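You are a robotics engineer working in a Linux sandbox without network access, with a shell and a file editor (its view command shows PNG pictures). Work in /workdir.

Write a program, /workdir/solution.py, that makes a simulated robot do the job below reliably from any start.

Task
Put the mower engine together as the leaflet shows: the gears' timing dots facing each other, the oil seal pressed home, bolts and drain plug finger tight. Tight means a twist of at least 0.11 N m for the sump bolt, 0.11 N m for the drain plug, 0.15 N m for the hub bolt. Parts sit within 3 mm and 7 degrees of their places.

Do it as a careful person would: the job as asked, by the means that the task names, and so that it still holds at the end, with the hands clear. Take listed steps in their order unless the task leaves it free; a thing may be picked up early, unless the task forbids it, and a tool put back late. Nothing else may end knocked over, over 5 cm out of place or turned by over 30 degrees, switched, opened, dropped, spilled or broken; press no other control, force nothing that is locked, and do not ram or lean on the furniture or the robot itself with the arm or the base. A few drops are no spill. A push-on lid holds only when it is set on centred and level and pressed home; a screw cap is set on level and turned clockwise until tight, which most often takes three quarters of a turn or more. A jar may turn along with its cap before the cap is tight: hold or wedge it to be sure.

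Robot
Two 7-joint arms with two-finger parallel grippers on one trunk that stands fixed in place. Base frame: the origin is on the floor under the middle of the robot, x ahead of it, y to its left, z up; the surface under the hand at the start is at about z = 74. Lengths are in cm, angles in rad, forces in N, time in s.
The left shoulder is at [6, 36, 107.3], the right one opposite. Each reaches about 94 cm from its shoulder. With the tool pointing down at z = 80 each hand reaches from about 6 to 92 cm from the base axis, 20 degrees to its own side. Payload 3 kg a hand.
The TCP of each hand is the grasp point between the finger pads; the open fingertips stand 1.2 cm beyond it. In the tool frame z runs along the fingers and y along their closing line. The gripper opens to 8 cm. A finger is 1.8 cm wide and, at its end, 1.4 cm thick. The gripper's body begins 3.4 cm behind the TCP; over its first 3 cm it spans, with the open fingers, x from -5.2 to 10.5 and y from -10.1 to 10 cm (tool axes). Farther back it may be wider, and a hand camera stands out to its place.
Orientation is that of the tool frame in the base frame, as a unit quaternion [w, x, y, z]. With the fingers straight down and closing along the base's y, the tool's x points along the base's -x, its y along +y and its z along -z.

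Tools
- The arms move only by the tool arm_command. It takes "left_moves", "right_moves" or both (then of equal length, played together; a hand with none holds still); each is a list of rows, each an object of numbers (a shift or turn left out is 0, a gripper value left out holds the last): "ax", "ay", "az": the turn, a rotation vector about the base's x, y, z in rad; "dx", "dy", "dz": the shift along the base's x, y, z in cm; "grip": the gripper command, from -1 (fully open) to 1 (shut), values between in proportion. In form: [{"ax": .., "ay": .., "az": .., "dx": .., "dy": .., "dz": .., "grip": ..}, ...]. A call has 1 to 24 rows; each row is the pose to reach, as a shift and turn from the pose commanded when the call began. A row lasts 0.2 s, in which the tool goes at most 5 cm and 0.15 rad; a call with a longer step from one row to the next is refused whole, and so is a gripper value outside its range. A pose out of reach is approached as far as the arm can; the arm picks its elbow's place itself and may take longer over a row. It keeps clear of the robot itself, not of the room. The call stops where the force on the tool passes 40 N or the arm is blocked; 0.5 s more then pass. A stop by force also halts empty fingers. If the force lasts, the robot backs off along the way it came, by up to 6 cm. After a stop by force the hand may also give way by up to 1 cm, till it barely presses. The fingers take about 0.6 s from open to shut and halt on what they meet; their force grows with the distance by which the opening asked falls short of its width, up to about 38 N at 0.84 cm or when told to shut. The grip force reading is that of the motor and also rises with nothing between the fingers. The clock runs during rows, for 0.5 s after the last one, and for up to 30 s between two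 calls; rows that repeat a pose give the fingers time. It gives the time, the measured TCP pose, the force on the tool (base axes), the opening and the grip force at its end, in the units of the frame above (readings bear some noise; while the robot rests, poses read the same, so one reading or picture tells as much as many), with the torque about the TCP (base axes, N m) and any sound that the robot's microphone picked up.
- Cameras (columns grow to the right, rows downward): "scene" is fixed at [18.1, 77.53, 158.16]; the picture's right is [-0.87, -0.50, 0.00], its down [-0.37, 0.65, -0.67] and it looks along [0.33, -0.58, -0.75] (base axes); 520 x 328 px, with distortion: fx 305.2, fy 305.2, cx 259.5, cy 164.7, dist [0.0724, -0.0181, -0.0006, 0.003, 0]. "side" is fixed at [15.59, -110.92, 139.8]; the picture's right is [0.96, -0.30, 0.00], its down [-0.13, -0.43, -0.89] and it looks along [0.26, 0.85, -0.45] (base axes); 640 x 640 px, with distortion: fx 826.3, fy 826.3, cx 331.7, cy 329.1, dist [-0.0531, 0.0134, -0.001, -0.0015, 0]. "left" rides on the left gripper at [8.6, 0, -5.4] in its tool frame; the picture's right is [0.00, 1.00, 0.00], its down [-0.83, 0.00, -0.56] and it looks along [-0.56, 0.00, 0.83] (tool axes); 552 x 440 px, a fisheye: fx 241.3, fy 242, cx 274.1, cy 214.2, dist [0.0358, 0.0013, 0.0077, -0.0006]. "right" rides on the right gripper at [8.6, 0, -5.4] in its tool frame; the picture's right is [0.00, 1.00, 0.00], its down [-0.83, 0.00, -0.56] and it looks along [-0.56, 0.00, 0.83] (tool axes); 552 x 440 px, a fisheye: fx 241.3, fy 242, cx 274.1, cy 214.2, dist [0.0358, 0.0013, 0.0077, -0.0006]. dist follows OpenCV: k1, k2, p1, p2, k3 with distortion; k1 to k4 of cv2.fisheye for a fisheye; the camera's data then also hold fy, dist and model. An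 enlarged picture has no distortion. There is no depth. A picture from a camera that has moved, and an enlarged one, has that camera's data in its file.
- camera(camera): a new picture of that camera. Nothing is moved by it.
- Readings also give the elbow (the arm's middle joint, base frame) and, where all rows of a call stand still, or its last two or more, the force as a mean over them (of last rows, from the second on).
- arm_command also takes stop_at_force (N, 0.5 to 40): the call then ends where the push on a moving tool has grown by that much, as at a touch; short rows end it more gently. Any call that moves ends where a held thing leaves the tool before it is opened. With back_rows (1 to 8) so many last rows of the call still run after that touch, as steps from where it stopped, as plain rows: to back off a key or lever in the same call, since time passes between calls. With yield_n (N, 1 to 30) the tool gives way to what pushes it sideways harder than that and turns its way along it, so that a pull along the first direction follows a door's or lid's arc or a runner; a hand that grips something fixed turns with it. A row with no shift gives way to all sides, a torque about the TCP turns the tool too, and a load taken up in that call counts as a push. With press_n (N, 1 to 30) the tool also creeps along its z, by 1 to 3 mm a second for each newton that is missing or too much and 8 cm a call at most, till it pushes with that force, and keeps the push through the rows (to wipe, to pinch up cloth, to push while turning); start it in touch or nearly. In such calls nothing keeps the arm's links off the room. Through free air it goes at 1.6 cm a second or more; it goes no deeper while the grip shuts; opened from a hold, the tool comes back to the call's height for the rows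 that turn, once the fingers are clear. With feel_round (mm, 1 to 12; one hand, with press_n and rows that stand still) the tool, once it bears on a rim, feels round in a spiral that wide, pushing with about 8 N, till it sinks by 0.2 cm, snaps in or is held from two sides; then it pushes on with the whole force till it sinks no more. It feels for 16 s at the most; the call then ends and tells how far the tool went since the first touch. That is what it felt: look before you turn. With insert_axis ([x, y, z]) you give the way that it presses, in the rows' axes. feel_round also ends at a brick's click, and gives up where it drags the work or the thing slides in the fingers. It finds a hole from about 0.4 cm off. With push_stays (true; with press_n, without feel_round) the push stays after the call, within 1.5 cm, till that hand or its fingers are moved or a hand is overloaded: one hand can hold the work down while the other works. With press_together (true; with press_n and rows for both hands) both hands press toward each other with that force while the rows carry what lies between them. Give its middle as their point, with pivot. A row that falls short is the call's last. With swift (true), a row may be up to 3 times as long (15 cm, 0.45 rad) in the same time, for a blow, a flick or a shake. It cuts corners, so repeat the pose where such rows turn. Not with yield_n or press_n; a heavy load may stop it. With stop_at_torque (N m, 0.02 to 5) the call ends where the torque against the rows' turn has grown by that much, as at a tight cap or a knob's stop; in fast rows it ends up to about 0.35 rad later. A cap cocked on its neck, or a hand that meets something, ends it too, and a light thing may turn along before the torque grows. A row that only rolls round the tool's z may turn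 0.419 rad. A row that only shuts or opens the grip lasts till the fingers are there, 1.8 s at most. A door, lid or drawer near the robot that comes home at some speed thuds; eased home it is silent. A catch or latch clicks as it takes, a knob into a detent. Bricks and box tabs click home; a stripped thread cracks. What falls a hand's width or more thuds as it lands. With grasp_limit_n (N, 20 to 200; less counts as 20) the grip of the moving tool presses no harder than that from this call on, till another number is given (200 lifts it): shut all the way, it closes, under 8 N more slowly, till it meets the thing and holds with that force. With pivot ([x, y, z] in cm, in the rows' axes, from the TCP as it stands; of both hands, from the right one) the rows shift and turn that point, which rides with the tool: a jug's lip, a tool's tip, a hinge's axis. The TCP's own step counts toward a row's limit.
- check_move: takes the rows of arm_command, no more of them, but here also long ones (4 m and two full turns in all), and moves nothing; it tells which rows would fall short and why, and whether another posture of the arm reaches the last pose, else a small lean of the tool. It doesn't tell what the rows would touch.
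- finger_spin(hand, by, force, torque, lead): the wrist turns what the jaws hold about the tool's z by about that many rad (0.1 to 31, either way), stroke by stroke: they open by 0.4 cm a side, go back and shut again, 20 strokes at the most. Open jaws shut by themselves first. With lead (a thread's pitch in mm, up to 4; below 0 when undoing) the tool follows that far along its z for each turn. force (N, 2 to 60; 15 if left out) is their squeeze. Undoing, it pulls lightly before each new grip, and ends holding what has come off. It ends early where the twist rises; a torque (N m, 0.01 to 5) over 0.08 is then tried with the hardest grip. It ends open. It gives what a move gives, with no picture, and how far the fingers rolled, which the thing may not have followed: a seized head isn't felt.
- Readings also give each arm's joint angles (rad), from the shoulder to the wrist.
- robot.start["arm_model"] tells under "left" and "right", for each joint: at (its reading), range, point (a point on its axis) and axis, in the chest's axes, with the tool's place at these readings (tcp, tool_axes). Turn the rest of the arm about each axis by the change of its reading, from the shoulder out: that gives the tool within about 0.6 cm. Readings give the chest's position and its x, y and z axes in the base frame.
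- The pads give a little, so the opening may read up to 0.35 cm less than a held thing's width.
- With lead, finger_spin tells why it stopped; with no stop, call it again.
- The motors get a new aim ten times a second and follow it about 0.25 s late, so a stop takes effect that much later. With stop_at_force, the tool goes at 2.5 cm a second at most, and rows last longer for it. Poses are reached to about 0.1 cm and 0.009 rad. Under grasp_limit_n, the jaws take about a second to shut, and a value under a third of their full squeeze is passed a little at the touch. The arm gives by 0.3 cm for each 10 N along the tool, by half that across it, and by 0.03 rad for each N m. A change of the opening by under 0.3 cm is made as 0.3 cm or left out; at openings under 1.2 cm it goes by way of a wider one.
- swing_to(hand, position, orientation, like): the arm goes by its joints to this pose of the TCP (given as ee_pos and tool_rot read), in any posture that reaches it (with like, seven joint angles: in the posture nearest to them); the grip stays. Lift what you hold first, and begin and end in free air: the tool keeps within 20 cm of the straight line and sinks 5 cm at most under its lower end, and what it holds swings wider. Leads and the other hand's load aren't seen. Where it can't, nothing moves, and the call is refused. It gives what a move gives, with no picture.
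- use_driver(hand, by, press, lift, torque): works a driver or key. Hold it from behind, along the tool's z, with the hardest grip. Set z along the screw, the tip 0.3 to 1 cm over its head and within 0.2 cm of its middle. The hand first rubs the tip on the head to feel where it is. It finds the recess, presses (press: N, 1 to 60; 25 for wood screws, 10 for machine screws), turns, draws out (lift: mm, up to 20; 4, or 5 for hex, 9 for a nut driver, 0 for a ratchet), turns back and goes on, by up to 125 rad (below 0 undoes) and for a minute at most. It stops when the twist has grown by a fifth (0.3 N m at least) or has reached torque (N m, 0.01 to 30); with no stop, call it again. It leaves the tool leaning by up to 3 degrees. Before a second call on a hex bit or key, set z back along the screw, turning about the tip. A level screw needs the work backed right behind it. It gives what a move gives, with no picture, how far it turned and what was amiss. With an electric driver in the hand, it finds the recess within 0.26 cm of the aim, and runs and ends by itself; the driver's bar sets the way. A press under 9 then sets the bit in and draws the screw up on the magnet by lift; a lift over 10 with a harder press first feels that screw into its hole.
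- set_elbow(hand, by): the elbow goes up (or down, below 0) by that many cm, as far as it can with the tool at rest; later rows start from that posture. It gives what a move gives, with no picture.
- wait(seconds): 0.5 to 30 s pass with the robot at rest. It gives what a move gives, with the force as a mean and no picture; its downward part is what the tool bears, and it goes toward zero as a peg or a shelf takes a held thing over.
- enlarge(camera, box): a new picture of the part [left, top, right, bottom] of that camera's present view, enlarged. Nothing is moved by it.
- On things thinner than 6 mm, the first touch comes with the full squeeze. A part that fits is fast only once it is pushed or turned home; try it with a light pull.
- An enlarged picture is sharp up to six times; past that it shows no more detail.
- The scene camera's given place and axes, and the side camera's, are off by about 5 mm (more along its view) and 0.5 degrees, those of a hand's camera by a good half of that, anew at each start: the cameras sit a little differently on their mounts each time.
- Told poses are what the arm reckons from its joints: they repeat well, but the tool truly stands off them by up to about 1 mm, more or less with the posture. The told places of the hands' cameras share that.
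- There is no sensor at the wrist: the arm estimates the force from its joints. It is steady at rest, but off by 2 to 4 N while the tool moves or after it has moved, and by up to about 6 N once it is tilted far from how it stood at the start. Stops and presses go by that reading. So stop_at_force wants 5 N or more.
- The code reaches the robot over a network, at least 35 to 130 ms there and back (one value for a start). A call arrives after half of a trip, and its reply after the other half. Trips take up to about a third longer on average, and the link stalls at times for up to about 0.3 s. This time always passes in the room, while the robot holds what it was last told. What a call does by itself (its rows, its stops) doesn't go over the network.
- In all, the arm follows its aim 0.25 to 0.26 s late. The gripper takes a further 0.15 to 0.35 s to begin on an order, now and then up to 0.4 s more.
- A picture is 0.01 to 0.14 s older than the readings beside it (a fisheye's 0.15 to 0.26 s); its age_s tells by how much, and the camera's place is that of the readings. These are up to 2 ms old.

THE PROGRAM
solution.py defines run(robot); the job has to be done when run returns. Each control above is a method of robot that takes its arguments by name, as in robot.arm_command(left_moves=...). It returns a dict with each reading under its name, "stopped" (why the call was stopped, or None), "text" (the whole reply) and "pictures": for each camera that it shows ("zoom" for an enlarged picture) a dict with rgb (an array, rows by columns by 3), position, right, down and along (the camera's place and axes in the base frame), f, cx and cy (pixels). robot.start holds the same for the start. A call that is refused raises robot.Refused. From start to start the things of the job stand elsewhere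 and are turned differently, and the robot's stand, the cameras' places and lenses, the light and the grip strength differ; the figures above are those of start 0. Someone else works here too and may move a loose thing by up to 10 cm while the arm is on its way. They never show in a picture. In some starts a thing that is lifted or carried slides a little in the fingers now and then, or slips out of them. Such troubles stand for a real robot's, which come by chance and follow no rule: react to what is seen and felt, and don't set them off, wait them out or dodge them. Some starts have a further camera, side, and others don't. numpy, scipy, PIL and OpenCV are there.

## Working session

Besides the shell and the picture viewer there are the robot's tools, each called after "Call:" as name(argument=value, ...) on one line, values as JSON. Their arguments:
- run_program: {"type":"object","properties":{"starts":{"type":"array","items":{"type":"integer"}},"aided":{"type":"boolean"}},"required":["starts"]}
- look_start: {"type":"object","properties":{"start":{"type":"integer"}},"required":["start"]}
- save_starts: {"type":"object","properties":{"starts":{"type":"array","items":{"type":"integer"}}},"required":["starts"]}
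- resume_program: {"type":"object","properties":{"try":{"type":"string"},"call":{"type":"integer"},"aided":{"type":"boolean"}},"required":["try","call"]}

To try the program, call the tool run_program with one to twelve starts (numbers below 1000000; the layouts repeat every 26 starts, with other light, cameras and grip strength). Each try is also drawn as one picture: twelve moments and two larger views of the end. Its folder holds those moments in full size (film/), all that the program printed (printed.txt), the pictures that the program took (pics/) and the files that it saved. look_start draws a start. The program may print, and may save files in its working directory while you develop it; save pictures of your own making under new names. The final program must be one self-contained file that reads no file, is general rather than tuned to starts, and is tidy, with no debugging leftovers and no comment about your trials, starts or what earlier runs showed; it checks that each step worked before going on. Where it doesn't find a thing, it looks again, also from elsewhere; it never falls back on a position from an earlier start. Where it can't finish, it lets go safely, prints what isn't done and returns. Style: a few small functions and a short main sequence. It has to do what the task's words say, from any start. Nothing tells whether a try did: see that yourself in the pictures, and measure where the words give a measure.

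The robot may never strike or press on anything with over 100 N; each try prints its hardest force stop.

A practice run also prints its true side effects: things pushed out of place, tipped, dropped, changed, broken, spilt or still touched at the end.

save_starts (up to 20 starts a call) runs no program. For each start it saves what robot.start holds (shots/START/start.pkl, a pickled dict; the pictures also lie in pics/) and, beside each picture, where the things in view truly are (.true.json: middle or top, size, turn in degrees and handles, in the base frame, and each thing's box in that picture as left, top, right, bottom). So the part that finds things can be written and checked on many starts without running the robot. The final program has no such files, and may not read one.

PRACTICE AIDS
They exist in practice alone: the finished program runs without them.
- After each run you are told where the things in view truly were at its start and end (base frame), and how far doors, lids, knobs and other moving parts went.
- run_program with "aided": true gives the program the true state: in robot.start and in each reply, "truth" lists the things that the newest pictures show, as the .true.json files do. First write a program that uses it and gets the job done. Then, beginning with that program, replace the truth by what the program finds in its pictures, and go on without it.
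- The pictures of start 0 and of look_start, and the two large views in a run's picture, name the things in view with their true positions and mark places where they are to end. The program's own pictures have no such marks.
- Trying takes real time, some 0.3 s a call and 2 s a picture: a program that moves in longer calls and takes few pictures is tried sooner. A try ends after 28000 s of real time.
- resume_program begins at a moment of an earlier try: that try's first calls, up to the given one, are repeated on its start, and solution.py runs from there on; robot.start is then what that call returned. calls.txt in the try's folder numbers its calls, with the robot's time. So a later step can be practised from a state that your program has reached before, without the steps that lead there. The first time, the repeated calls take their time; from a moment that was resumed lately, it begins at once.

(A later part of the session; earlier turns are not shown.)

```bash
cd /workdir; cat src/i_steps.py
```

```text
# ---------------------------------------------------------------------------------------- steps

Thread = collections.namedtuple('Thread', 'home pitch tight')
THREADS = {'sump bolt': Thread(6.99, .125, .11), 'drain plug': Thread(10.385, .15, .11), 'hub bolt': Thread(16.5, .15, .15)}
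ATTEMPTS = 7


def approach(scene, thing, plan):
    """Bring the open hand just above its grasp, looking on the way; returns whether the plan still holds."""
    hand, before, views, scene.trail = plan.hand, Thing(thing.kind, thing.frame), [], thing.middle
    fly(scene, hand, thing.frame @ plan.grasp, plan.fetch_joints)
    hand.grip(8)
    if not scene.just_seen:
        check_bench(scene, hand.look(ring(thing.place, 18)))
    for height, span in ((11, 1.2), (3.5, .3)):
        tool = thing.frame @ plan.grasp
        lower(scene, hand, raised(tool, max(height, headroom(scene, hand, tool, .4))))
        views.append(hand.look(thing.corners(span + .4)))
        if shows(scene, thing, views[-1]) is None:
            continue
        if locate(scene, thing, views, span) < .4 or (shows(scene, thing, views[-1]) or 0) < .3:
            raise Trouble(f'the {thing.kind} is not where it was')
        if thing.kind in DOTS:
            read_dot(scene, thing, views)
        crowd = hand_crowding(scene.blocks(thing), (thing.frame @ plan.grasp)[None], plan.opening)[0]
        if norm(rotation_between(before.frame, thing.frame)) > .3 or norm(thing.middle - before.middle) > 1.5:
            return False
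        if crowd == np.inf and norm(thing.corners(0) - before.corners(0), axis=1).max() > .15:
            return False
    return True


def reach_down(scene, thing, plan):
    scene.just_seen = False
    plan.hand.grip(plan.opening)
    if plan.hand.creep(thing.frame @ plan.grasp, stride=.5) > .25:
        raise Trouble(f'the fingers did not get down to the {thing.kind}')


def pick(scene, thing, plan):
    """Grip a thing from just above."""
    hand = plan.hand
    reach_down(scene, thing, plan)
    hand.grip(0, grasp_limit_n=20 if thing.kind in SOFT else 200)
    if hand.opening < .15 or plan.width and not plan.width - .45 < hand.opening < plan.width + .35:
        hand.grip(plan.opening)
        raise Trouble(f'the fingers missed the {thing.kind}')
    scene.things.remove(thing)
    hand.load, hand.grasp, hand.origin = thing, inv(thing.frame) @ hand.tool, (thing.frame, hand.reading('joint angles'))


def let_go(scene, hand, frame, opening):
    """Open the fingers and lift them clear of the thing, which should come to rest at frame."""
    hand.load.frame, scene.trail = frame, frame[:3, 3]
    scene.things.append(hand.load)
    hand.load = None
    hand.grip(opening)
    hand.move(raised(hand.tool, 2.5), stride=.5)


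def set_down(scene, hand, frame, joints):
    ferry(scene, hand, raised(frame, 2), joints)
    with contextlib.suppress(Trouble):
        lower(scene, hand, raised(frame @ hand.grasp, 2))
        if tilt_of(frame) < .1:
            regard(scene, hand)
    with contextlib.suppress(Trouble):
        hand.creep(raised(frame @ hand.grasp, .08), stride=.3)
    let_go(scene, hand, frame, hand.opening + 1.5)


def shift(scene, thing, plan):
    """Take a thing up, set it down elsewhere and see how it has come to rest."""
    turning = abs(tilt_of(plan.seat) - tilt_of(thing.frame)) > .2
    pick(scene, thing, plan)
    set_down(scene, plan.hand, plan.seat, plan.seat_joints)
    plan.hand.move(raised(plan.hand.tool, 7), grip=8)
    views = [plan.hand.look(thing.corners(3))]
    locate(scene, thing, views, 2, math.pi if thing.lying else .3)
    if (locate(scene, thing, views, .4) < .5 or turning) and not examine(scene, thing):
        raise Trouble(f'the {thing.kind} is not where it was put')


def nudge(scene, thing, plan):
    """Push a thing along with a fingertip and see where it has got to."""
    hand, way = plan.hand, (plan.seat - thing.frame)[:3, 3]
    reach_down(scene, thing, plan)
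    hand.creep(shifted(hand.tool, way), stride=.4)
    hand.move(shifted(hand.tool, -.3 * unit(way)))
    thing.frame = shifted(thing.frame, 3 * unit(way))
    if not examine(scene, thing):
        raise Trouble(f'the {thing.kind} is not where it was pushed')


def ways_out(scene, things):
    """Plans that make one of the things easier to get at, the most direct first; some are None."""
    def hinders(other, thing):
        scene.things.remove(other)
        freed = scene.holds(thing)
        scene.things.append(other)
        return freed and not scene.holds(thing)

    for thing in things:
        for tilt in [None] if thing.upright or thing.lying else [*righting_tilts(thing), None]:
            yield thing, scene.plan_shift(thing, tilt), shift
    pairs = sorted(((other, thing) for thing in things for other in scene.loose() if other is not thing),
                   key=lambda pair: norm(pair[0].middle - pair[1].middle) - pair[0].model.radius)
    for other, thing in pairs[:4]:
        if norm(other.middle - thing.middle) - other.model.radius < 11 and hinders(other, thing):
            yield other, scene.plan_shift(other), shift
    for thing in things:
        yield thing, scene.plan_nudge(thing), nudge


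def make_way(scene, things):
    for thing, plan, action in ways_out(scene, things):
        if plan:
            return approach(scene, thing, plan) and action(scene, thing, plan)
    raise Trouble(f'no hand gets at the {things[0].kind}')


def fetch(scene, kind):
    """Take the handiest part of a kind; returns the plan for it."""
    for _ in range(10):
        things, seats = scene.loose(kind), scene.seats(kind)
        if not things:
            raise Trouble(f'the {kind} is not in sight')
        options = [(plan, thing) for thing in things for seat in seats if (plan := scene.plan(thing, seat))]
        if options:
            plan, thing = min(options, key=lambda option: option[0].cost)
            if approach(scene, thing, plan):
                pick(scene, thing, plan)
                return plan
        else:
            make_way(scene, things)
    raise Trouble(f'the {kind} does not keep still')


def insert(scene, plan):
    """Carry the held thing over its seat, line it up and lower it in."""
    hand, thing, fit = plan.hand, plan.hand.load, FITS[plan.hand.load.kind]
    depth = max(0, scene.level + fit.mouth - plan.seat[2, 3])
    ferry(scene, hand, raised(plan.seat, depth + .8), plan.seat_joints)
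    goal = plan.seat @ hand.grasp
    for nudge in .12 * np.array([0 * X, 0 * X, X, -X, Y, -Y]):
        lower(scene, hand, raised(goal, depth + .8))
        regard(scene, hand)
        mouth = (*plan.seat[:2, 3], scene.level + min(fit.mouth, 11))
        seat = turned(plan.seat, rotation_between(plan.seat, thing.frame)[2] * (fit.spins in (6, 24)) * Z, plan.seat[:3, 3])
        goal = shifted(seat, sight_case(scene, hand, mouth)[0] + nudge) @ hand.grasp
        hand.move(raised(goal, depth + .4), 16, .5)
        left = hand.creep(goal, 10, .25)
        if thing.kind == 'dowel' and left > .15:
            hand.press(25)
            hand.press(2, 5)
            left = hand.tool[2, 3] - goal[2, 3]
        if left < max(.15, min(.5, depth - .5)) and norm((hand.tool - goal)[:2, 3]) < .25:
            return
    raise Trouble(f'the {thing.kind} does not go in')


def gauge(scene, hand, thing, most=1.5):
    """Look how high a thing sits on the engine, up to most above its frame; returns its frame and the share that fits."""
    offset, views = sight_case(scene, hand, thing.middle + thing.model.height / 4 * Z)
    views = [view.reddened() if thing.kind in SOFT else view for view in views[int(thing.model.radius < 3):]]
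    screens, expected = scene.screens(thing), shifted(thing.frame, offset)
    shifts = grid(*[(-.08, 0, .08)] * 2, np.arange(-.8 if thing.kind in THREADED else -.2, most, .1))
    frame = likeliest(thing.model, views, thing.rolls(expected), shifts, .1, screens, .01)
    frame, share = refine(thing.model, views, frame, (.05, .05, .2, 0, 0, .1 * (not thing.round)), .15, screens)
    return raised(pose(thing.place, frame[:3, :3]), frame[2, 3] - expected[2, 3]), share


def excess(scene, hand, thing, most=1.5, allowed=math.inf):
    """How far above its frame a thing sits, which is noted; bad news is checked from another side."""
    frame, share = gauge(scene, hand, thing, most)
    if share < .35 or frame[2, 3] - thing.place[2] > allowed:
        frame, share = max((frame, share - .1), gauge(scene, peek(scene, thing), thing, most), key=lambda fit: fit[1])
    if share < .35:
        raise Trouble(f'the {thing.kind} is not seen in its place')
    above, thing.frame = frame[2, 3] - thing.place[2], frame
    return above


def push(scene, thing, opening):
    """Press on a thing from above with the fingertips; a seal harder and harder, till it snaps in."""
    hand, tool, joints = scene.plan_upright(thing.place + (thing.model.height + 1.2) * Z, opening + .3)
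    fly(scene, hand, tool, joints)
    lower(scene, hand, raised(tool, 3.5), opening + 2)
    tool, snaps = shifted(tool, sight_case(scene, hand, thing.place)[0]), hand.snaps
    hand.grip(opening)
    hand.creep(raised(tool, -1.6), 10, .25)
    hand.press(15)
    for extra in (0, .25, .5)[:1 + 2 * (thing.kind == 'seal')]:
        if hand.snaps == snaps:
            hand.press(30)
            hand.send(np.outer([.25, .5, .75, 1, 1, 1], [0, 0, -extra, 0, 0, 0]))
    hand.press(2, 5)
    hand.move(raised(hand.tool, 5), stride=.7)
    hand.grip(6)
    return hand, hand.snaps > snaps


def inspect(scene, hand, thing, most):
    """See that a thing sits in the seat that its frame gives, and the right way round."""
    kind, seat = thing.kind, thing.frame
    allowed = .6 if kind == 'seal' or kind in THREADED else .25
    above = excess(scene, hand, thing, most, .8 if kind == 'dowel' else allowed)
    if kind == 'dowel' and above > .05:
        above += excess(scene, push(scene, thing, 0)[0], thing, allowed=allowed - above)
    if above > allowed:
        raise Trouble(f'the {kind} sits {above:.1f} cm too high')
    if kind in DOTS:
        over_dot = carry(seat, 3 * np.array(DOTS[kind].place))
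        seen = (read_dot(scene, thing, [hand.look(thing.corners(.5))])
                or read_dot(scene, thing, [vantage(scene, scene.hands, over_dot, thing.corners(1), (0, 15), 27)]))
        if not seen or abs(rotation_between(seat, thing.frame)[2]) > .09:
            raise Trouble(f'the dot on the {kind} does not face the other gear')
    thing.frame, thing.seated = thing.frame if kind in THREADED else seat, True


def install(scene, kind):
    """Put one part of a kind in its place, unless it is there already."""
    for thing, seat in itertools.product(scene.loose(kind), scene.seats(kind)):
        if thing.upright and norm((thing.place - seat[:3, 3]) * (2, 2, 1)) < .8:
            found, thing.frame = thing.frame, seat
            with contextlib.suppress(Trouble):
                return inspect(scene, peek(scene, thing), thing, 1.5)
            thing.frame = found
    plan = fetch(scene, kind)
    thing, seat = plan.hand.load, min(scene.seats(kind), key=lambda seat: norm((seat - plan.seat)[:3, 3]))
    insert(scene, plan)
    let_go(scene, plan.hand, seat, FITS[kind].width + FITS[kind].play)
    inspect(scene, plan.hand, thing, plan.seat[2, 3] - seat[2, 3] + 1.5)


def press_seal(scene, seal):
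    if not push(scene, seal, 2.65)[1]:
        raise Trouble('the seal does not snap in')


def reseat_dowel(scene, dowel):
    """Push a dowel down again if it has come up through the cover."""
    frame, share = gauge(scene, peek(scene, dowel), dowel)
    if share < .35 or frame[2, 3] - dowel.place[2] > .12:
        push(scene, dowel, 0)


def tighten(scene, bolt):
    """Run a bolt in by its head, stroke by stroke, till it is down and has withstood a firm twist more than once."""
    fit, thread = FITS[bolt.kind], THREADS[bolt.kind]
    home, opening = scene.level + thread.home, fit.width + 1
    hand, tool, joints, sweep = scene.plan_turning(bolt.place + fit.tips * Z, opening + .1)
    fly(scene, hand, tool, joints)
    lower(scene, hand, raised(tool, 2.5), opening + .2)
    tool = shifted(tool, sight_case(scene, hand, bolt.place + 3 * Z)[0])
    hand.creep(tool, stride=.5)
    grasp, sink, firm = inv(pose(bolt.place)) @ tool, thread.pitch * sweep / (2 * math.pi), 0
    for stroke in range(1, int((bolt.place[2] - home + .5) * 1.6 / sink)):
        guard = {'stop_at_torque': .2} if bolt.place[2] < home + .2 else {}
        angle = hand.stroke(pose(bolt.place) @ grasp, opening, sweep, **guard)
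        held = angle < sweep - .05 and any(hand.twist(opening, back) > thread.tight + .04 for back in (min(angle, .3), 0, 0))
        firm += held
        bolt.frame = raised(bolt.frame, max(home - bolt.place[2], -sink * angle / sweep))
        if held and firm > 1 or stroke % 8 == 0:
            hand.grip(opening + .2)
            hand.move(raised(hand.tool, 2), stride=.7)
            frame, share = gauge(scene, hand, bolt, .8)
            bolt.frame = raised(frame, max(0, home - frame[2, 3])) if share > .35 else bolt.frame
            if held and firm > 1 and bolt.place[2] < home + .1 * min(firm, 4):
                return
            hand.creep(raised(hand.tool, (pose(bolt.place) @ grasp)[2, 3] - hand.tool[2, 3]), stride=.5)
    raise Trouble(f'the {bolt.kind} does not get tight')


def withdraw(scene):
    """Put back whatever is held, and lift the hands clear."""
    for hand in scene.hands:
        if hand.load and hand.origin and hand.opening > .15:
            with contextlib.suppress(Trouble):
                set_down(scene, hand, *hand.origin)
        if hand.load and hand.origin and hand.opening > .15:
            hand.creep(raised(hand.tool, scene.level + 1.5 - hand.tool[2, 3]))
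        if hand.load:
            let_go(scene, hand, hand.tool @ inv(hand.grasp), hand.opening + 1)
        elif hand.reading('grasp_force') > 8:
            hand.grip(hand.opening + 1.2)
        rise(scene, hand)


def persist(step, scene, *arguments):
    """Do a step; after trouble, look over the bench afresh and try again."""
    for scene.setbacks in range(ATTEMPTS):
        try:
            if scene.setbacks:
                withdraw(scene)
            if scene.setbacks and scene.bare is not None:
                take_stock(scene)
            return step(scene, *arguments)
        except Trouble as trouble:
            print(f'Trouble: {trouble}.')
            reason = trouble
    raise reason
```

```bash
cd /workdir; cat src/e_planning.py
```

```text
# ------------------------------------------------------------------------------------- planning

BENCH_LEVEL, CRUISE = 74, 34
Fit = collections.namedtuple('Fit', 'seats mouth tips width drop spins play', defaults=(24, .8))
FITS = {  # where a part sits and first meets the engine; how it is gripped, and how far it may slide down by itself
    'crank gear': Fit([(0, 0, 7)], 18.15, 1.28, 3.1, 1.3, 1),
    'camshaft': Fit([(*CAM, 2.4)], 4.1, 6.2, 1.44, .3, 1),
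    'strainer': Fit([(*STRAINER, 5.8)], 7.22, 1.9, 2, .3),
    'governor gear': Fit([(*GOVERNOR, 7)], 10, 1.3, 1.6, .6, 16),
    'washer': Fit([(0, 0, 9.2)], 18.15, .05, 3.8, 1),
    'spool': Fit([(*GOVERNOR, 9.05)], 10, .45, 1.3, .4),
    'dowel': Fit([(*at, 6.8) for at in DOWEL_HOLES], 8, 1.45, 1, .2),
    'gasket': Fit([(0, 0, 8)], 9.2, -.7, .87, .95, 1),
    'cover': Fit([(0, 0, 8.12)], 16.6, 3.5, 4.36, .3, 1),
    'sump bolt': Fit([(*at, 7.72) for at in BOLT_HOLES], 11.1, 4.58, 1.25, 2.5, 24, 1.2),
    'drain plug': Fit([(*DRAIN, 11.2)], 11.6, 1.62, 1.7, .2, 6),
    'seal': Fit([(0, 0, 13)], 18.15, .36, .55, 5),
    'pulley': Fit([(0, 0, 13.9)], 18.15, .6, 4.8, 1),
    'hub': Fit([(0, 0, 15.7)], 18.15, 1.9, 5.2, .3),
    'hub bolt': Fit([(0, 0, 17.6)], 18.9, 2.76, 1.6, .6),
}
THREADED, SOFT, FIXTURES = ('sump bolt', 'drain plug', 'hub bolt'), ('gasket', 'seal'), ('case', 'racks')
TILTS = (0, 15, -15, 30, -30, 40, -40, 50, -50, 58)
COVER_WEIGHT = (-1.6, 2.4, 0)
Grasps = collections.namedtuple('Grasps', 'tools cost width opening ends', defaults=[None])
Plan = collections.namedtuple('Plan', 'cost hand grasp width opening fetch_joints seat seat_joints', defaults=[None])


class Thing:
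    """A part, a fixture or an unknown obstacle, and where it is."""

    def __init__(self, kind, frame, model=None):
        self.kind, self.frame, self.model = kind, frame, model or MODELS[kind]
        self.seated = False

    @property
    def place(self):
        return self.frame[:3, 3]

    @property
    def middle(self):
        return carry(self.frame, self.model.height / 2 * Z)

    @property
    def foot(self):
        """The point under the middle that is as low as the thing reaches."""
        return np.r_[self.middle[:2], self.place[2] - self.model.tipped(tilt_of(self.frame))[2, 3]]

    @property
    def upright(self):
        return tilt_of(self.frame) < .1

    @property
    def lying(self):
        """Whether it is a bolt on its side."""
        return self.kind in THREADED and .6 < tilt_of(self.frame) < 2.4

    @property
    def round(self):
        return FITS[self.kind].spins == 24 and self.kind not in THREADED

    def rolls(self, frame):
        """The frame with each turn that a hexagon head may have."""
        return frame @ spins(60)[range(-5, 5) if self.kind in THREADED else [0]]

    def blocks(self):
        """Upright prisms from the floor up that cover the thing."""
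        lean = math.sin(tilt_of(self.frame))
        for prism in self.model.prisms:
            ends = carry(self.frame, [(x, y, z) for x, y, _ in prism.circles for z in (prism.low, prism.high)])
            radii = np.repeat(prism.circles[:, 2], 2) + .14 * (isinstance(prism, Gear) or self.kind == 'racks')
            circles = np.c_[ends[:, :2], radii][::1 if lean > .1 else 2]
            yield Prism(circles, 0, (ends[:, 2] + lean * radii).max(), None if lean > .1 else prism.wall)

    def corners(self, margin):
        """Points round the thing, to aim a picture at."""
        middles = carry(self.frame, [(x, y, z) for prism in self.model.prisms for x, y, _ in prism.circles
                                     for z in (prism.low, prism.high)])
        radii = np.array([r for prism in self.model.prisms for r in prism.circles[:, 2] for _ in range(2)])
        ways = np.r_[np.eye(3), -np.eye(3)] @ self.frame[:3, :3].T
        reach = radii[:, None] * [1, 1, 0, 1, 1, 0] + margin
        return (middles[:, None] + reach[..., None] * ways).reshape(-1, 3)


@functools.cache
def hand_skin(opening):
    """Points on the hand, each with the room that it needs."""
    pads = Model(fingers(opening)).skin(.35)
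    return np.r_[np.c_[pads, np.where(pads[:, 2] > -1, .03, .12)], np.c_[BODY_SKIN, np.full(len(BODY_SKIN), .3)]]


def sides(blocks, points, reach):
    """For each block near the points: the block, which points, and their level distance from it."""
    low, high = points.min(0) - reach, points.max(0) + reach
    for block in blocks:
        if block.high > low[2] and (abs(np.clip(block.middle, low[:2], high[:2]) - block.middle) < block.radius).all():
            near = np.flatnonzero(points[:, 2] < block.high + reach)
            near = near[(abs(points[near, :2] - block.middle) < block.radius + reach).all(1)]
            yield block, near, block.gap(points[near])


def crowding(blocks, points, room):
    """A cost for each set of points: it grows as they near the blocks, and is inf where one lacks its room."""
    count, size = points.shape[:2]
    points, cost = points.reshape(-1, 3), np.zeros(count)
    for block, near, side in sides(blocks, points, 2 + room.max()):
        above, gaps = points[near, 2] - block.high, np.full(count, 9.)
        np.minimum.at(gaps, near // size, np.hypot(np.maximum(side, 0), np.maximum(above, 0)) - room[near % size])
        cost += np.where(gaps < 0, np.inf, np.exp(-abs(gaps) / .4))
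    return cost


def hand_crowding(blocks, tools, opening, costs=0.):
    """Adds the crowding of the open hand to the costs of poses; a few of its points weed out most poses first."""
    skin, crowd = hand_skin(opening), np.where(np.isfinite(costs), np.zeros(len(tools)), np.inf)
    for points in (skin[::23], skin):
        free = np.isfinite(crowd)
        crowd[free] = crowding(blocks, spread(tools[free], points), points[:, 3]) if free.any() else 0
    return costs + crowd


def lift_needed(blocks, points, room):
    """How far each set of points has to rise for every point to have its room above the blocks."""
    count, size = points.shape[:2]
    points, lift = points.reshape(-1, 3), np.zeros(count)
    for block, near, side in sides(blocks, points, room.max()):
        need = room[near % size]
        np.maximum.at(lift, near // size, (side < need) * (block.high + need - points[near, 2]))
    return lift


def snagged(thing, tools, opening):
    """Which poses the open hand can't come straight down to without touching a thing."""
    points, hit = spread(inv(thing.frame) @ tools, hand_skin(opening)), np.zeros(len(tools), bool)
    for lift in (0, .5, 1, 1.7, 2.6, 4):
        above = points + lift * thing.frame[2, :3]
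        near = np.nonzero(abs(above).max(-1) < max(thing.model.radius, thing.model.height))
        hit[near[0][thing.model.distance(above[near]) < 0]] = True
    return hit


def spread(tools, points):
    return points[:, :3] @ tools[:, :3, :3].mT + tools[:, None, :3, 3]


def raised(frames, lifts):
    frames = frames.copy()
    frames[..., 2, 3] += lifts
    return frames


def spins(count):
    return np.array([flat(0, 0, 0, k * 2 * math.pi / count) for k in range(count)])


def upright_grasp(tips, tilt):
    """The tool over the z axis, leaning about its closing line, with its lowest corner at a height."""
    low, aside = 1.2 * math.cos(tilt) + .9 * abs(math.sin(tilt)), 1.2 * abs(math.sin(tilt)) - .9 * math.cos(tilt)
    return pose((math.copysign(max(aside, 0), tilt), 0, tips + low), turn(tilt * Y)) @ DOWN


def band_grips(model):
    """Frames on the band of a soft ring, away from any ears, with their y axis across it."""
    rim, out = next(model.prisms[0].outlines(min(.8, 4 / model.radius)))
    middles = rim - out * model.prisms[0].wall / 2
    free = np.all([np.ones(len(rim)), *(ear.beside(middles) > .9 for ear in model.prisms[1:])], 0)
    return np.array([flat(*at, heading(way) + side * math.pi / 2)
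                     for at, way in zip(middles[free], out[free]) for side in (-1, 1)])


@functools.cache
def top_grasps(kind):
    """Grasps of a part from its upper end."""
    fit, soft, own, families = FITS[kind], kind in SOFT, list(Thing(kind, np.eye(4)).blocks()), []
    sides = band_grips(MODELS[kind]) if soft else spins(12)[1::2] if kind in THREADED else spins(24)
    for short, tilt in itertools.product((0, .35)[:1 + (fit.tips < 0)], np.radians(TILTS[3 * soft:])):
        tools = sides @ upright_grasp(fit.tips + short, tilt)
        sag = .6 * abs(tools[:, :3, 1] @ np.cross(COVER_WEIGHT, Z)) * (kind == 'cover')
        costs = 2 * abs(tilt) + 4 * short + sag + hand_crowding(own, tools, fit.width + .9)
        families.append(Grasps(tools, costs, fit.width, fit.width + .9))
    return families


def lying_grasps(thing, floor):
    """Grasps of a bolt, by its shank or its head, that leave its tip free."""
    shank, flange = thing.model.prisms[1:3]
    local = inv(flat(*thing.place[:2], floor + .08, heading(thing.frame[:3, 2]))) @ thing.frame
    crest, face = carry(local, (0, 0, flange.low))[0] - flange.radius * local[2, 2], carry(local, (0, 0, flange.high))
    for lean in np.radians([50, 40, 30, 15, 0]):
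        grasps = upright_grasp(0, lean) @ spins(2)
        corner = carry(grasps[0], (-.9, 0, 1.2))[0]
        if shank.high > 4:
            x = crest - .2 - corner - (2 * flange.radius - .2) * math.tan(lean)
            yield Grasps(inv(local) @ flat(x, 0) @ grasps, 2 * abs(lean - .4), 2 * shank.radius, 2 * shank.radius + .9)
        if lean:
            x, z = face[0] + .1 + 1.8 * math.cos(lean) - corner, max(0, face[2] - 1.8 * math.sin(lean))
            width = FITS[thing.kind].width
            yield Grasps(inv(local) @ flat(x, 0, z) @ grasps, 1.5 + 2 * abs(lean - .6), width, width + .9)


def pinched(tools, points, margin):
    """Which of the points lie between the pads, grown by a margin, and their span along the closing line."""
    x, y, z = np.moveaxis(spread(inv(tools), points), -1, 0)
    between = (abs(x) < .9 + margin) & (z < 1.2 + margin)
    return between, np.where(between, y, 9).min(1), np.where(between, y, -9).max(1)


def rough_grasps(thing, floor, chance, square, count=1200):
    """Random grasps across and along a thing, however it rests; only square ones are sure to hold it as it is."""
    along, skew, lean, roll, offset, lift = chance.uniform(-1, 1, (6, count, 1))
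    side, length, tilted = np.arange(count)[:, None] % 6, thing.model.height, math.sin(tilt_of(thing.frame)) > .1
    yaw, free, thin = math.pi * (side + skew), tilted and not square, tilted and thing.middle[2] < floor + 1.2
    endwise, lean = (side < 2) & free, 1.15 * np.cbrt(lean) if square else .95 * lean
    skew, roll = free * np.where(endwise, .15, .8) * skew ** 3, free * np.where(endwise, .15, .45) * roll ** 3
    yaw = heading(thing.frame[:3, 2]) + skew + math.pi * (side + endwise / 2) if tilted else yaw
    tools = np.tile(np.eye(4), (count, 1, 1))
    tools[:, :3, :3] = axes = turn(yaw * Z) @ turn(roll * X) @ turn(lean * Y) @ DOWN[:3, :3]
    tools[:, :3, 3] = carry(thing.frame, (.5 + .55 * along) * length * Z)
    tools[:, :3, 3] += .9 * offset * axes[..., 0] - (.6 + .4 * square * lift) * axes[..., 2]
    lowest = floor + .08 + abs(axes[:, 2]) @ (.9, 2.4, 1.2)
    tools[:, 2, 3] = lowest + .5 * lift[:, 0] ** 4 if thin else np.maximum(lowest, tools[:, 2, 3])
    skin = carry(thing.frame, thing.model.skin(max(.25, thing.model.radius / 10)))
    (_, low, high), (_, firm_low, firm_high) = pinched(tools, skin, .12), pinched(tools, skin, -.12)
    tools[:, :3, 3] += axes[..., 1] * ((low + high) / 2)[:, None]
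    held = length * pinched(tools, carry(thing.frame, np.linspace(0, length, 50)[:, None] * Z), -.05)[0].mean(1)
    costs = (3 * abs(np.sin(2 * skew)) + abs(lean) + 3 * abs(roll) + abs(along) + endwise)[:, 0] + 1.5 / (held + .05)
    firm = (held > min(.25, length / 4)) & (firm_high - firm_low > high - low - .1 - .5 * abs(skew[:, 0]))
    firm &= (skin @ axes[..., 2].T).min(0) - (tools[:, :3, 3] * axes[..., 2]).sum(1) > -3.1
    openings = np.ceil((high - low + .45 + .3 * square) / .25) * .25
    for opening in np.unique(openings[firm & (openings < 8)]):
        some = firm & (openings == opening)
        yield Grasps(inv(thing.frame) @ tools[some], costs[some], None, opening)


def put_down(thing, grasps, tilt):
    """The grasps, with the thing's frames over the origin of a floor: as it is, or at a tilt with the hand on top."""
    frames = np.array([shifted(thing.frame, -thing.foot) if tilt is None else
                       thing.model.tipped(tilt) @ flat(0, 0, 0, -heading(tool[:3, 2])) for tool in grasps.tools])
    skin = hand_skin(grasps.opening)
    lifts = np.maximum(0, (skin[:, 3] + .03 - spread(frames @ grasps.tools, skin)[..., 2]).max(1))
    return grasps._replace(cost=grasps.cost + np.where(lifts < .4, 3 * lifts, np.inf), ends=raised(frames, lifts))


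def righting_tilts(thing):
    """Tilts to let a tumbled thing go at, so that it comes to rest nearer to upright; the best first."""
    model, now = thing.model, tilt_of(thing.frame)
    ends = {tilt: max(model.settled(tilt - .2), model.settled(tilt + .2)) for tilt in (*model.rests, *LEANS[::25])}
    tilts = [tilt for tilt, end in ends.items() if end < now - .1 and abs(tilt - end) < .9 and now - tilt < 1.8]
    return sorted(tilts, key=lambda tilt: (ends[tilt], abs(tilt - ends[tilt])))[:7]


def rough_pushes(thing, floor, chance, opening, side, count=1500):
    """Random poses with one fingertip beside a thing; their ends are shifted by a level push into it."""
    yaw, lean, roll, course, gap, lift = chance.uniform(-1, 1, (6, count, 1))
    tools, ways = np.tile(np.eye(4), (count, 1, 1)), turn(math.pi * course * Z)[..., 0]
    tools[:, :3, :3] = turn(math.pi * yaw * Z) @ turn(.6 * roll ** 3 * X) @ turn(lean * Y) @ DOWN[:3, :3]
    finger = spread(tools, Model(fingers(opening)[3 * side:][:1]).skin(.35))
    lowest = finger[..., 2].min(1, keepdims=True)
    tips = np.c_[np.average(finger[..., :2], 1, (finger[..., 2:] < lowest[:, None] + .5) * np.ones(2)), lowest]
    skin = carry(thing.frame, thing.model.skin(.5))
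    spots = chance.choice(skin, count)
    spots[:, 2] = floor + .12 + lift[:, 0] ** 4 * np.maximum(0, spots[:, 2] - floor - .4)
    tools[:, :3, 3] = spots - tips - (1.7 + .8 * gap) * ways
    askew = abs(np.cross(ways, spots - skin.mean(0))[:, 2]) / max(thing.model.radius, thing.model.height / 2)
    ends = pose() + np.zeros((count, 1, 1))
    ends[:, :3, 3] = (4.2 + .8 * gap) * ways
    return Grasps(inv(thing.frame) @ tools, 5 * askew + abs(lean[:, 0]) + abs(roll[:, 0]), None, opening, ends @ thing.frame)


class Scene:
    """What is known of the bench, and the hands that work on it."""

    def __init__(self, hands):
        self.hands, self.things, self.level = hands, [], BENCH_LEVEL
        self.bench = self.case = self.bare = self.task = self.trail = None
        self.just_seen, self.setbacks, self.chance = False, 0, np.random.default_rng(0)

    def place_engine(self, bench):
        self.bench, self.level, self.case, self.trail = bench, bench[2, 3], Thing('case', bench, CASE), bench[:3, 3]
        self.things = [self.case, Thing('racks', bench, RACKS)]

    def loose(self, *kinds):
        return [thing for thing in self.things if thing.kind in (kinds or FITS) and not thing.seated]

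    def seats(self, kind):
        """The seats for a kind of part that are still empty."""
        seats = [self.bench @ flat(*at) for at in FITS[kind].seats]
        return [seat for seat in seats if not any(
            thing.kind == kind and thing.seated and norm((thing.frame - seat)[:2, 3]) < 1 for thing in self.things)]

    def whim(self, size=None):
        """Random costs that grow with the setbacks, so that a failed way isn't just tried again."""
        return self.setbacks * self.chance.random(size)

    def blocks(self, but=None):
        top = box(-200, 200, -200, 200, 0, self.level)
        return [top, *(block for thing in self.things if thing is not but for block in thing.blocks())]

    def screens(self, but=None):
        return [(thing.model, thing.frame) for thing in self.things if thing is not but]

    def floor(self, feet):
        """The height of the fixed thing that a loose one stands on, given its foot."""
        fixed = [block for thing in self.things if thing.seated or thing.kind in FIXTURES for block in thing.blocks()]
        return np.max([np.where((block.gap(feet) < .3) & (block.high < feet[..., 2] + .75), block.high, self.level)
                       for block in fixed], 0)

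    def perch(self, hand, tools):
        """The poses at cruising height above these; far ones are drawn in a little."""
        tools, out = raised(tools, self.level + CRUISE - tools[..., 2, 3]), tools[..., :2, 3] - hand.arm.shoulder[:2]
        tools[..., :2, 3] -= unit(out) * np.clip(norm(out, axis=-1, keepdims=True) - 74, 0, 5)
        return tools

    def reach(self, hand, tools, costs, blocks):
        """Adds the arm's strain to the costs of tool poses; gives the postures at cruising height too."""
        costs, joints, open_ones = costs.copy(), np.zeros((len(tools), 7)), np.flatnonzero(np.isfinite(costs))
        if len(open_ones):
            tools = tools[open_ones]
            low, strain = hand.arm.postures(tools)
            halfway, between = hand.arm.solve(raised(tools, self.level + 14 - tools[:, 2, 3]), low, 12)
            joints[open_ones], above = hand.arm.solve(self.perch(hand, tools), halfway, 20)
            crowd = crowding([hand.arm.other_shoulder, *blocks], hand.arm.balls(low), FOREARM[:, 2])
            costs[open_ones] += strain + (between + above) / 2 + crowd
        return costs, joints

    def releases(self, tools, fit, width, blocks):
        """The lowest tool poses above these that leave room for the fingers, shut and open; and their costs."""
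        skin = np.r_[hand_skin(round(width - .1, 2)), hand_skin(fit.width + fit.play)]
        lifts = lift_needed(blocks, spread(tools, skin), skin[:, 3] + .1)
        tools = raised(tools, lifts)
        cost = hand_crowding(blocks, tools, fit.width + fit.play, np.where(lifts > fit.drop, np.inf, .3 * lifts))
        return tools, cost + 3 * np.maximum(0, -tools[:, 2, 0] - .3)

    def fetches(self, thing, families):
        """For each hand and each family of grasps: what they cost, and the postures above them."""
        blocks = self.blocks(thing)
        screens = [block for block in blocks if 0 < block.distance(thing.middle) < 9 and block.high > thing.middle[2] + 2]
        for grasps in families:
            tools = thing.frame @ grasps.tools
            crowd = hand_crowding(blocks, tools, grasps.opening, grasps.cost)
            eyes = spread(raised(tools, 3.5), np.array([CAMERA_PLACE]))[:, 0]
            crowd += 2 * np.any([block.hides(eyes, thing.middle) for block in screens], 0)
            some = np.argsort(crowd)[:min(200, np.isfinite(crowd).sum())]
            crowd[np.setdiff1d(range(len(crowd)), some[~snagged(thing, tools[some], grasps.opening)][:80])] = np.inf
            for hand in self.hands:
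                yield hand, grasps, *self.reach(hand, tools, crowd + self.whim() + self.whim(len(tools)), blocks)

    def plan(self, thing, seat):
        """The best way for one hand to bring a thing to a seat, or None."""
        fit, blocks, best = FITS[thing.kind], self.blocks(thing), Plan(np.inf, *[None] * 7)
        families = lying_grasps(thing, self.floor(thing.foot)) if thing.lying else top_grasps(thing.kind)
        for hand, grasps, fetch, joints in self.fetches(thing, families):
            if fetch.min() < best.cost:
                count = len(fetch) if fit.spins == 1 else 2 if thing.lying else 1
                some = np.repeat([k for k in fetch.argsort()[:count] if fetch[k] < best.cost], fit.spins)
                tools = seat @ np.tile(spins(fit.spins), (len(some) // fit.spins, 1, 1)) @ grasps.tools[some]
                tools, cost = self.releases(tools, fit, grasps.width, blocks)
                cost, end_joints = self.reach(hand, tools, cost + fetch[some], blocks)
                k = cost.argmin()
                if cost[k] < best.cost:
                    grasp = grasps.tools[some[k]]
                    best = Plan(cost[k], hand, grasp, *grasps[2:4], joints[some[k]], tools[k] @ inv(grasp), end_joints[k])
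        return best if best.hand else None

    def plan_upright(self, tips, opening, sweep=0):
        """The best hand, pose and posture with the fingertips at a point and room to turn clockwise by sweep."""
        tools, blocks = pose(tips + 1.2 * Z) @ spins(36) @ DOWN, self.blocks()
        crowd, options = hand_crowding(blocks, tools, opening), []
        windows = (np.arange(36)[:, None] - np.arange(-1, math.ceil(sweep / rad(10)) + 1)) % 36
        for hand in self.hands:
            costs, joints = self.reach(hand, tools, crowd, blocks)
            jumps = abs(np.diff(joints[windows], axis=1)).max((1, 2)) > .6
            costs = np.where(jumps, np.inf, costs[windows].max(1) + costs[windows].mean(1))
            k = costs.argmin()
            options.append((costs[k] + .3 * (abs(hand.tool[1, 3]) > 55), hand, tools[k], joints[k]))
        cost, *way = min(options, key=lambda option: option[0])
        if cost == np.inf:
            raise Trouble('no hand gets there')
        return way

    def plan_turning(self, tips, opening):
        """As plan_upright, with the widest stroke that there is room for."""
        for sweep in np.radians([120, 100, 80, 60, 40]):
            with contextlib.suppress(Trouble):
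                return *self.plan_upright(tips, opening, sweep - rad(10)), sweep
        raise Trouble('no hand has room to turn')

    def room(self, thing, spots):
        """How far the spots are from all other things; low ones count as farther off."""
        return np.min([block.beside(spots) + 4 * (block.high < self.level + 4) for block in self.blocks(thing)[1:]], 0)

    def clearings(self, thing):
        """Spots of bare bench top, the roomiest and handiest first."""
        spots, chosen = self.bare, []
        worth = 2 * np.minimum(self.room(thing, spots), thing.model.radius + 11) - .08 * norm(spots - thing.place, axis=1)
        worth -= .15 * abs(spots[:, 0] - 52) + .1 * abs(spots[:, 1])
        for spot in spots[np.argsort(-worth)]:
            if len(chosen) < 5 and all(norm(spot - other) > 9 for other in chosen):
                chosen.append(spot)
        return chosen

    def draw(self, thing, deal, rounds):
        """Plans for the best few of the grasps that deal gives at random; hard places get more rounds."""
        plans = []
        for patience in range(rounds):
            plans += [Plan(costs[k], hand, grasps.tools[k], *grasps[2:4], joints[k], grasps.ends[k])
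                      for hand, grasps, costs, joints in self.fetches(thing, deal())
                      for k in [costs.argmin()] if costs[k] < np.inf]
            if any(plan.cost < 3.5 + patience / 4 + self.setbacks for plan in plans):
                break
        return sorted(plans, key=lambda plan: plan.cost)[:3]

    def holds(self, thing, tilt=None):
        """Ways to take hold of a thing and to put it down again: as it is, or at a tilt."""
        def deal():
            families = top_grasps(thing.kind) if big else rough_grasps(thing, floor, self.chance, tilt is not None)
            return (put_down(thing, grasps, tilt) for grasps in families)

        big, floor = thing.model.radius > 5, self.floor(thing.foot)
        return self.draw(thing, deal, 1 if big else 20 if tilt is None else 6)

    def plan_shift(self, thing, tilt=None):
        """A way to set a thing down on bare bench top, at a tilt or so that it can go to its seat from there."""
        start, blocks = thing.frame, self.blocks(thing)
        for plan, spot in itertools.product(self.holds(thing, tilt), self.clearings(thing)):
            frames = pose(spot) @ spins(12) @ plan.seat
            tools = frames @ plan.grasp
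            costs, ends = self.reach(plan.hand, tools, hand_crowding(blocks, tools, plan.opening + .5), blocks)
            for k in np.argsort(costs + abs(ends - plan.fetch_joints).max(1) / 4)[:min(3, np.isfinite(costs).sum())]:
                thing.frame = frames[k]
                onward, thing.frame = tilt is not None or self.plan(thing, self.seats(thing.kind)[0]), start
                if onward:
                    return plan._replace(seat=frames[k], seat_joints=ends[k])
        return None

    def plan_nudge(self, thing):
        """A way to push a thing a little towards more room or easier reach with one fingertip, or None."""
        def worth(spots):
            far = np.min([norm((spots - hand.arm.shoulder)[:, :2], axis=1) for hand in self.hands], 0)
            off = norm(spots[:, None, :2] - self.bare[::3, :2], axis=-1).min(1)
            return np.minimum(self.room(thing, spots), 10) - np.maximum(0, far - 72) - np.maximum(0, off - 5)

        def deal():
            for opening, side in ((0, 0), (7.5, 0), (7.5, 1)):
                pushes = rough_pushes(thing, self.floor(thing.foot), self.chance, opening, side)
                ways = (pushes.ends - thing.frame)[:, :3, 3]
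                costs = pushes.cost + 3 - worth(thing.middle + 3 * unit(ways)) + worth(thing.middle[None])
                costs[costs > np.median(costs)] = np.inf
                for share in (1, .66, .33):
                    costs[lift_needed(blocks, core + 3.3 * share * unit(ways)[:, None], np.zeros(len(core))) > .25] = np.inf
                    costs = hand_crowding(blocks, (thing.frame + share * (pushes.ends - thing.frame)) @ pushes.tools, opening, costs)
                yield pushes._replace(cost=costs)

        blocks, core = self.blocks(thing), self.chance.choice(carry(thing.frame, thing.model.skin(.5)), 40)
        core += .25 * unit(thing.middle - core)
        return next(iter(self.draw(thing, deal, 10)), None)
```

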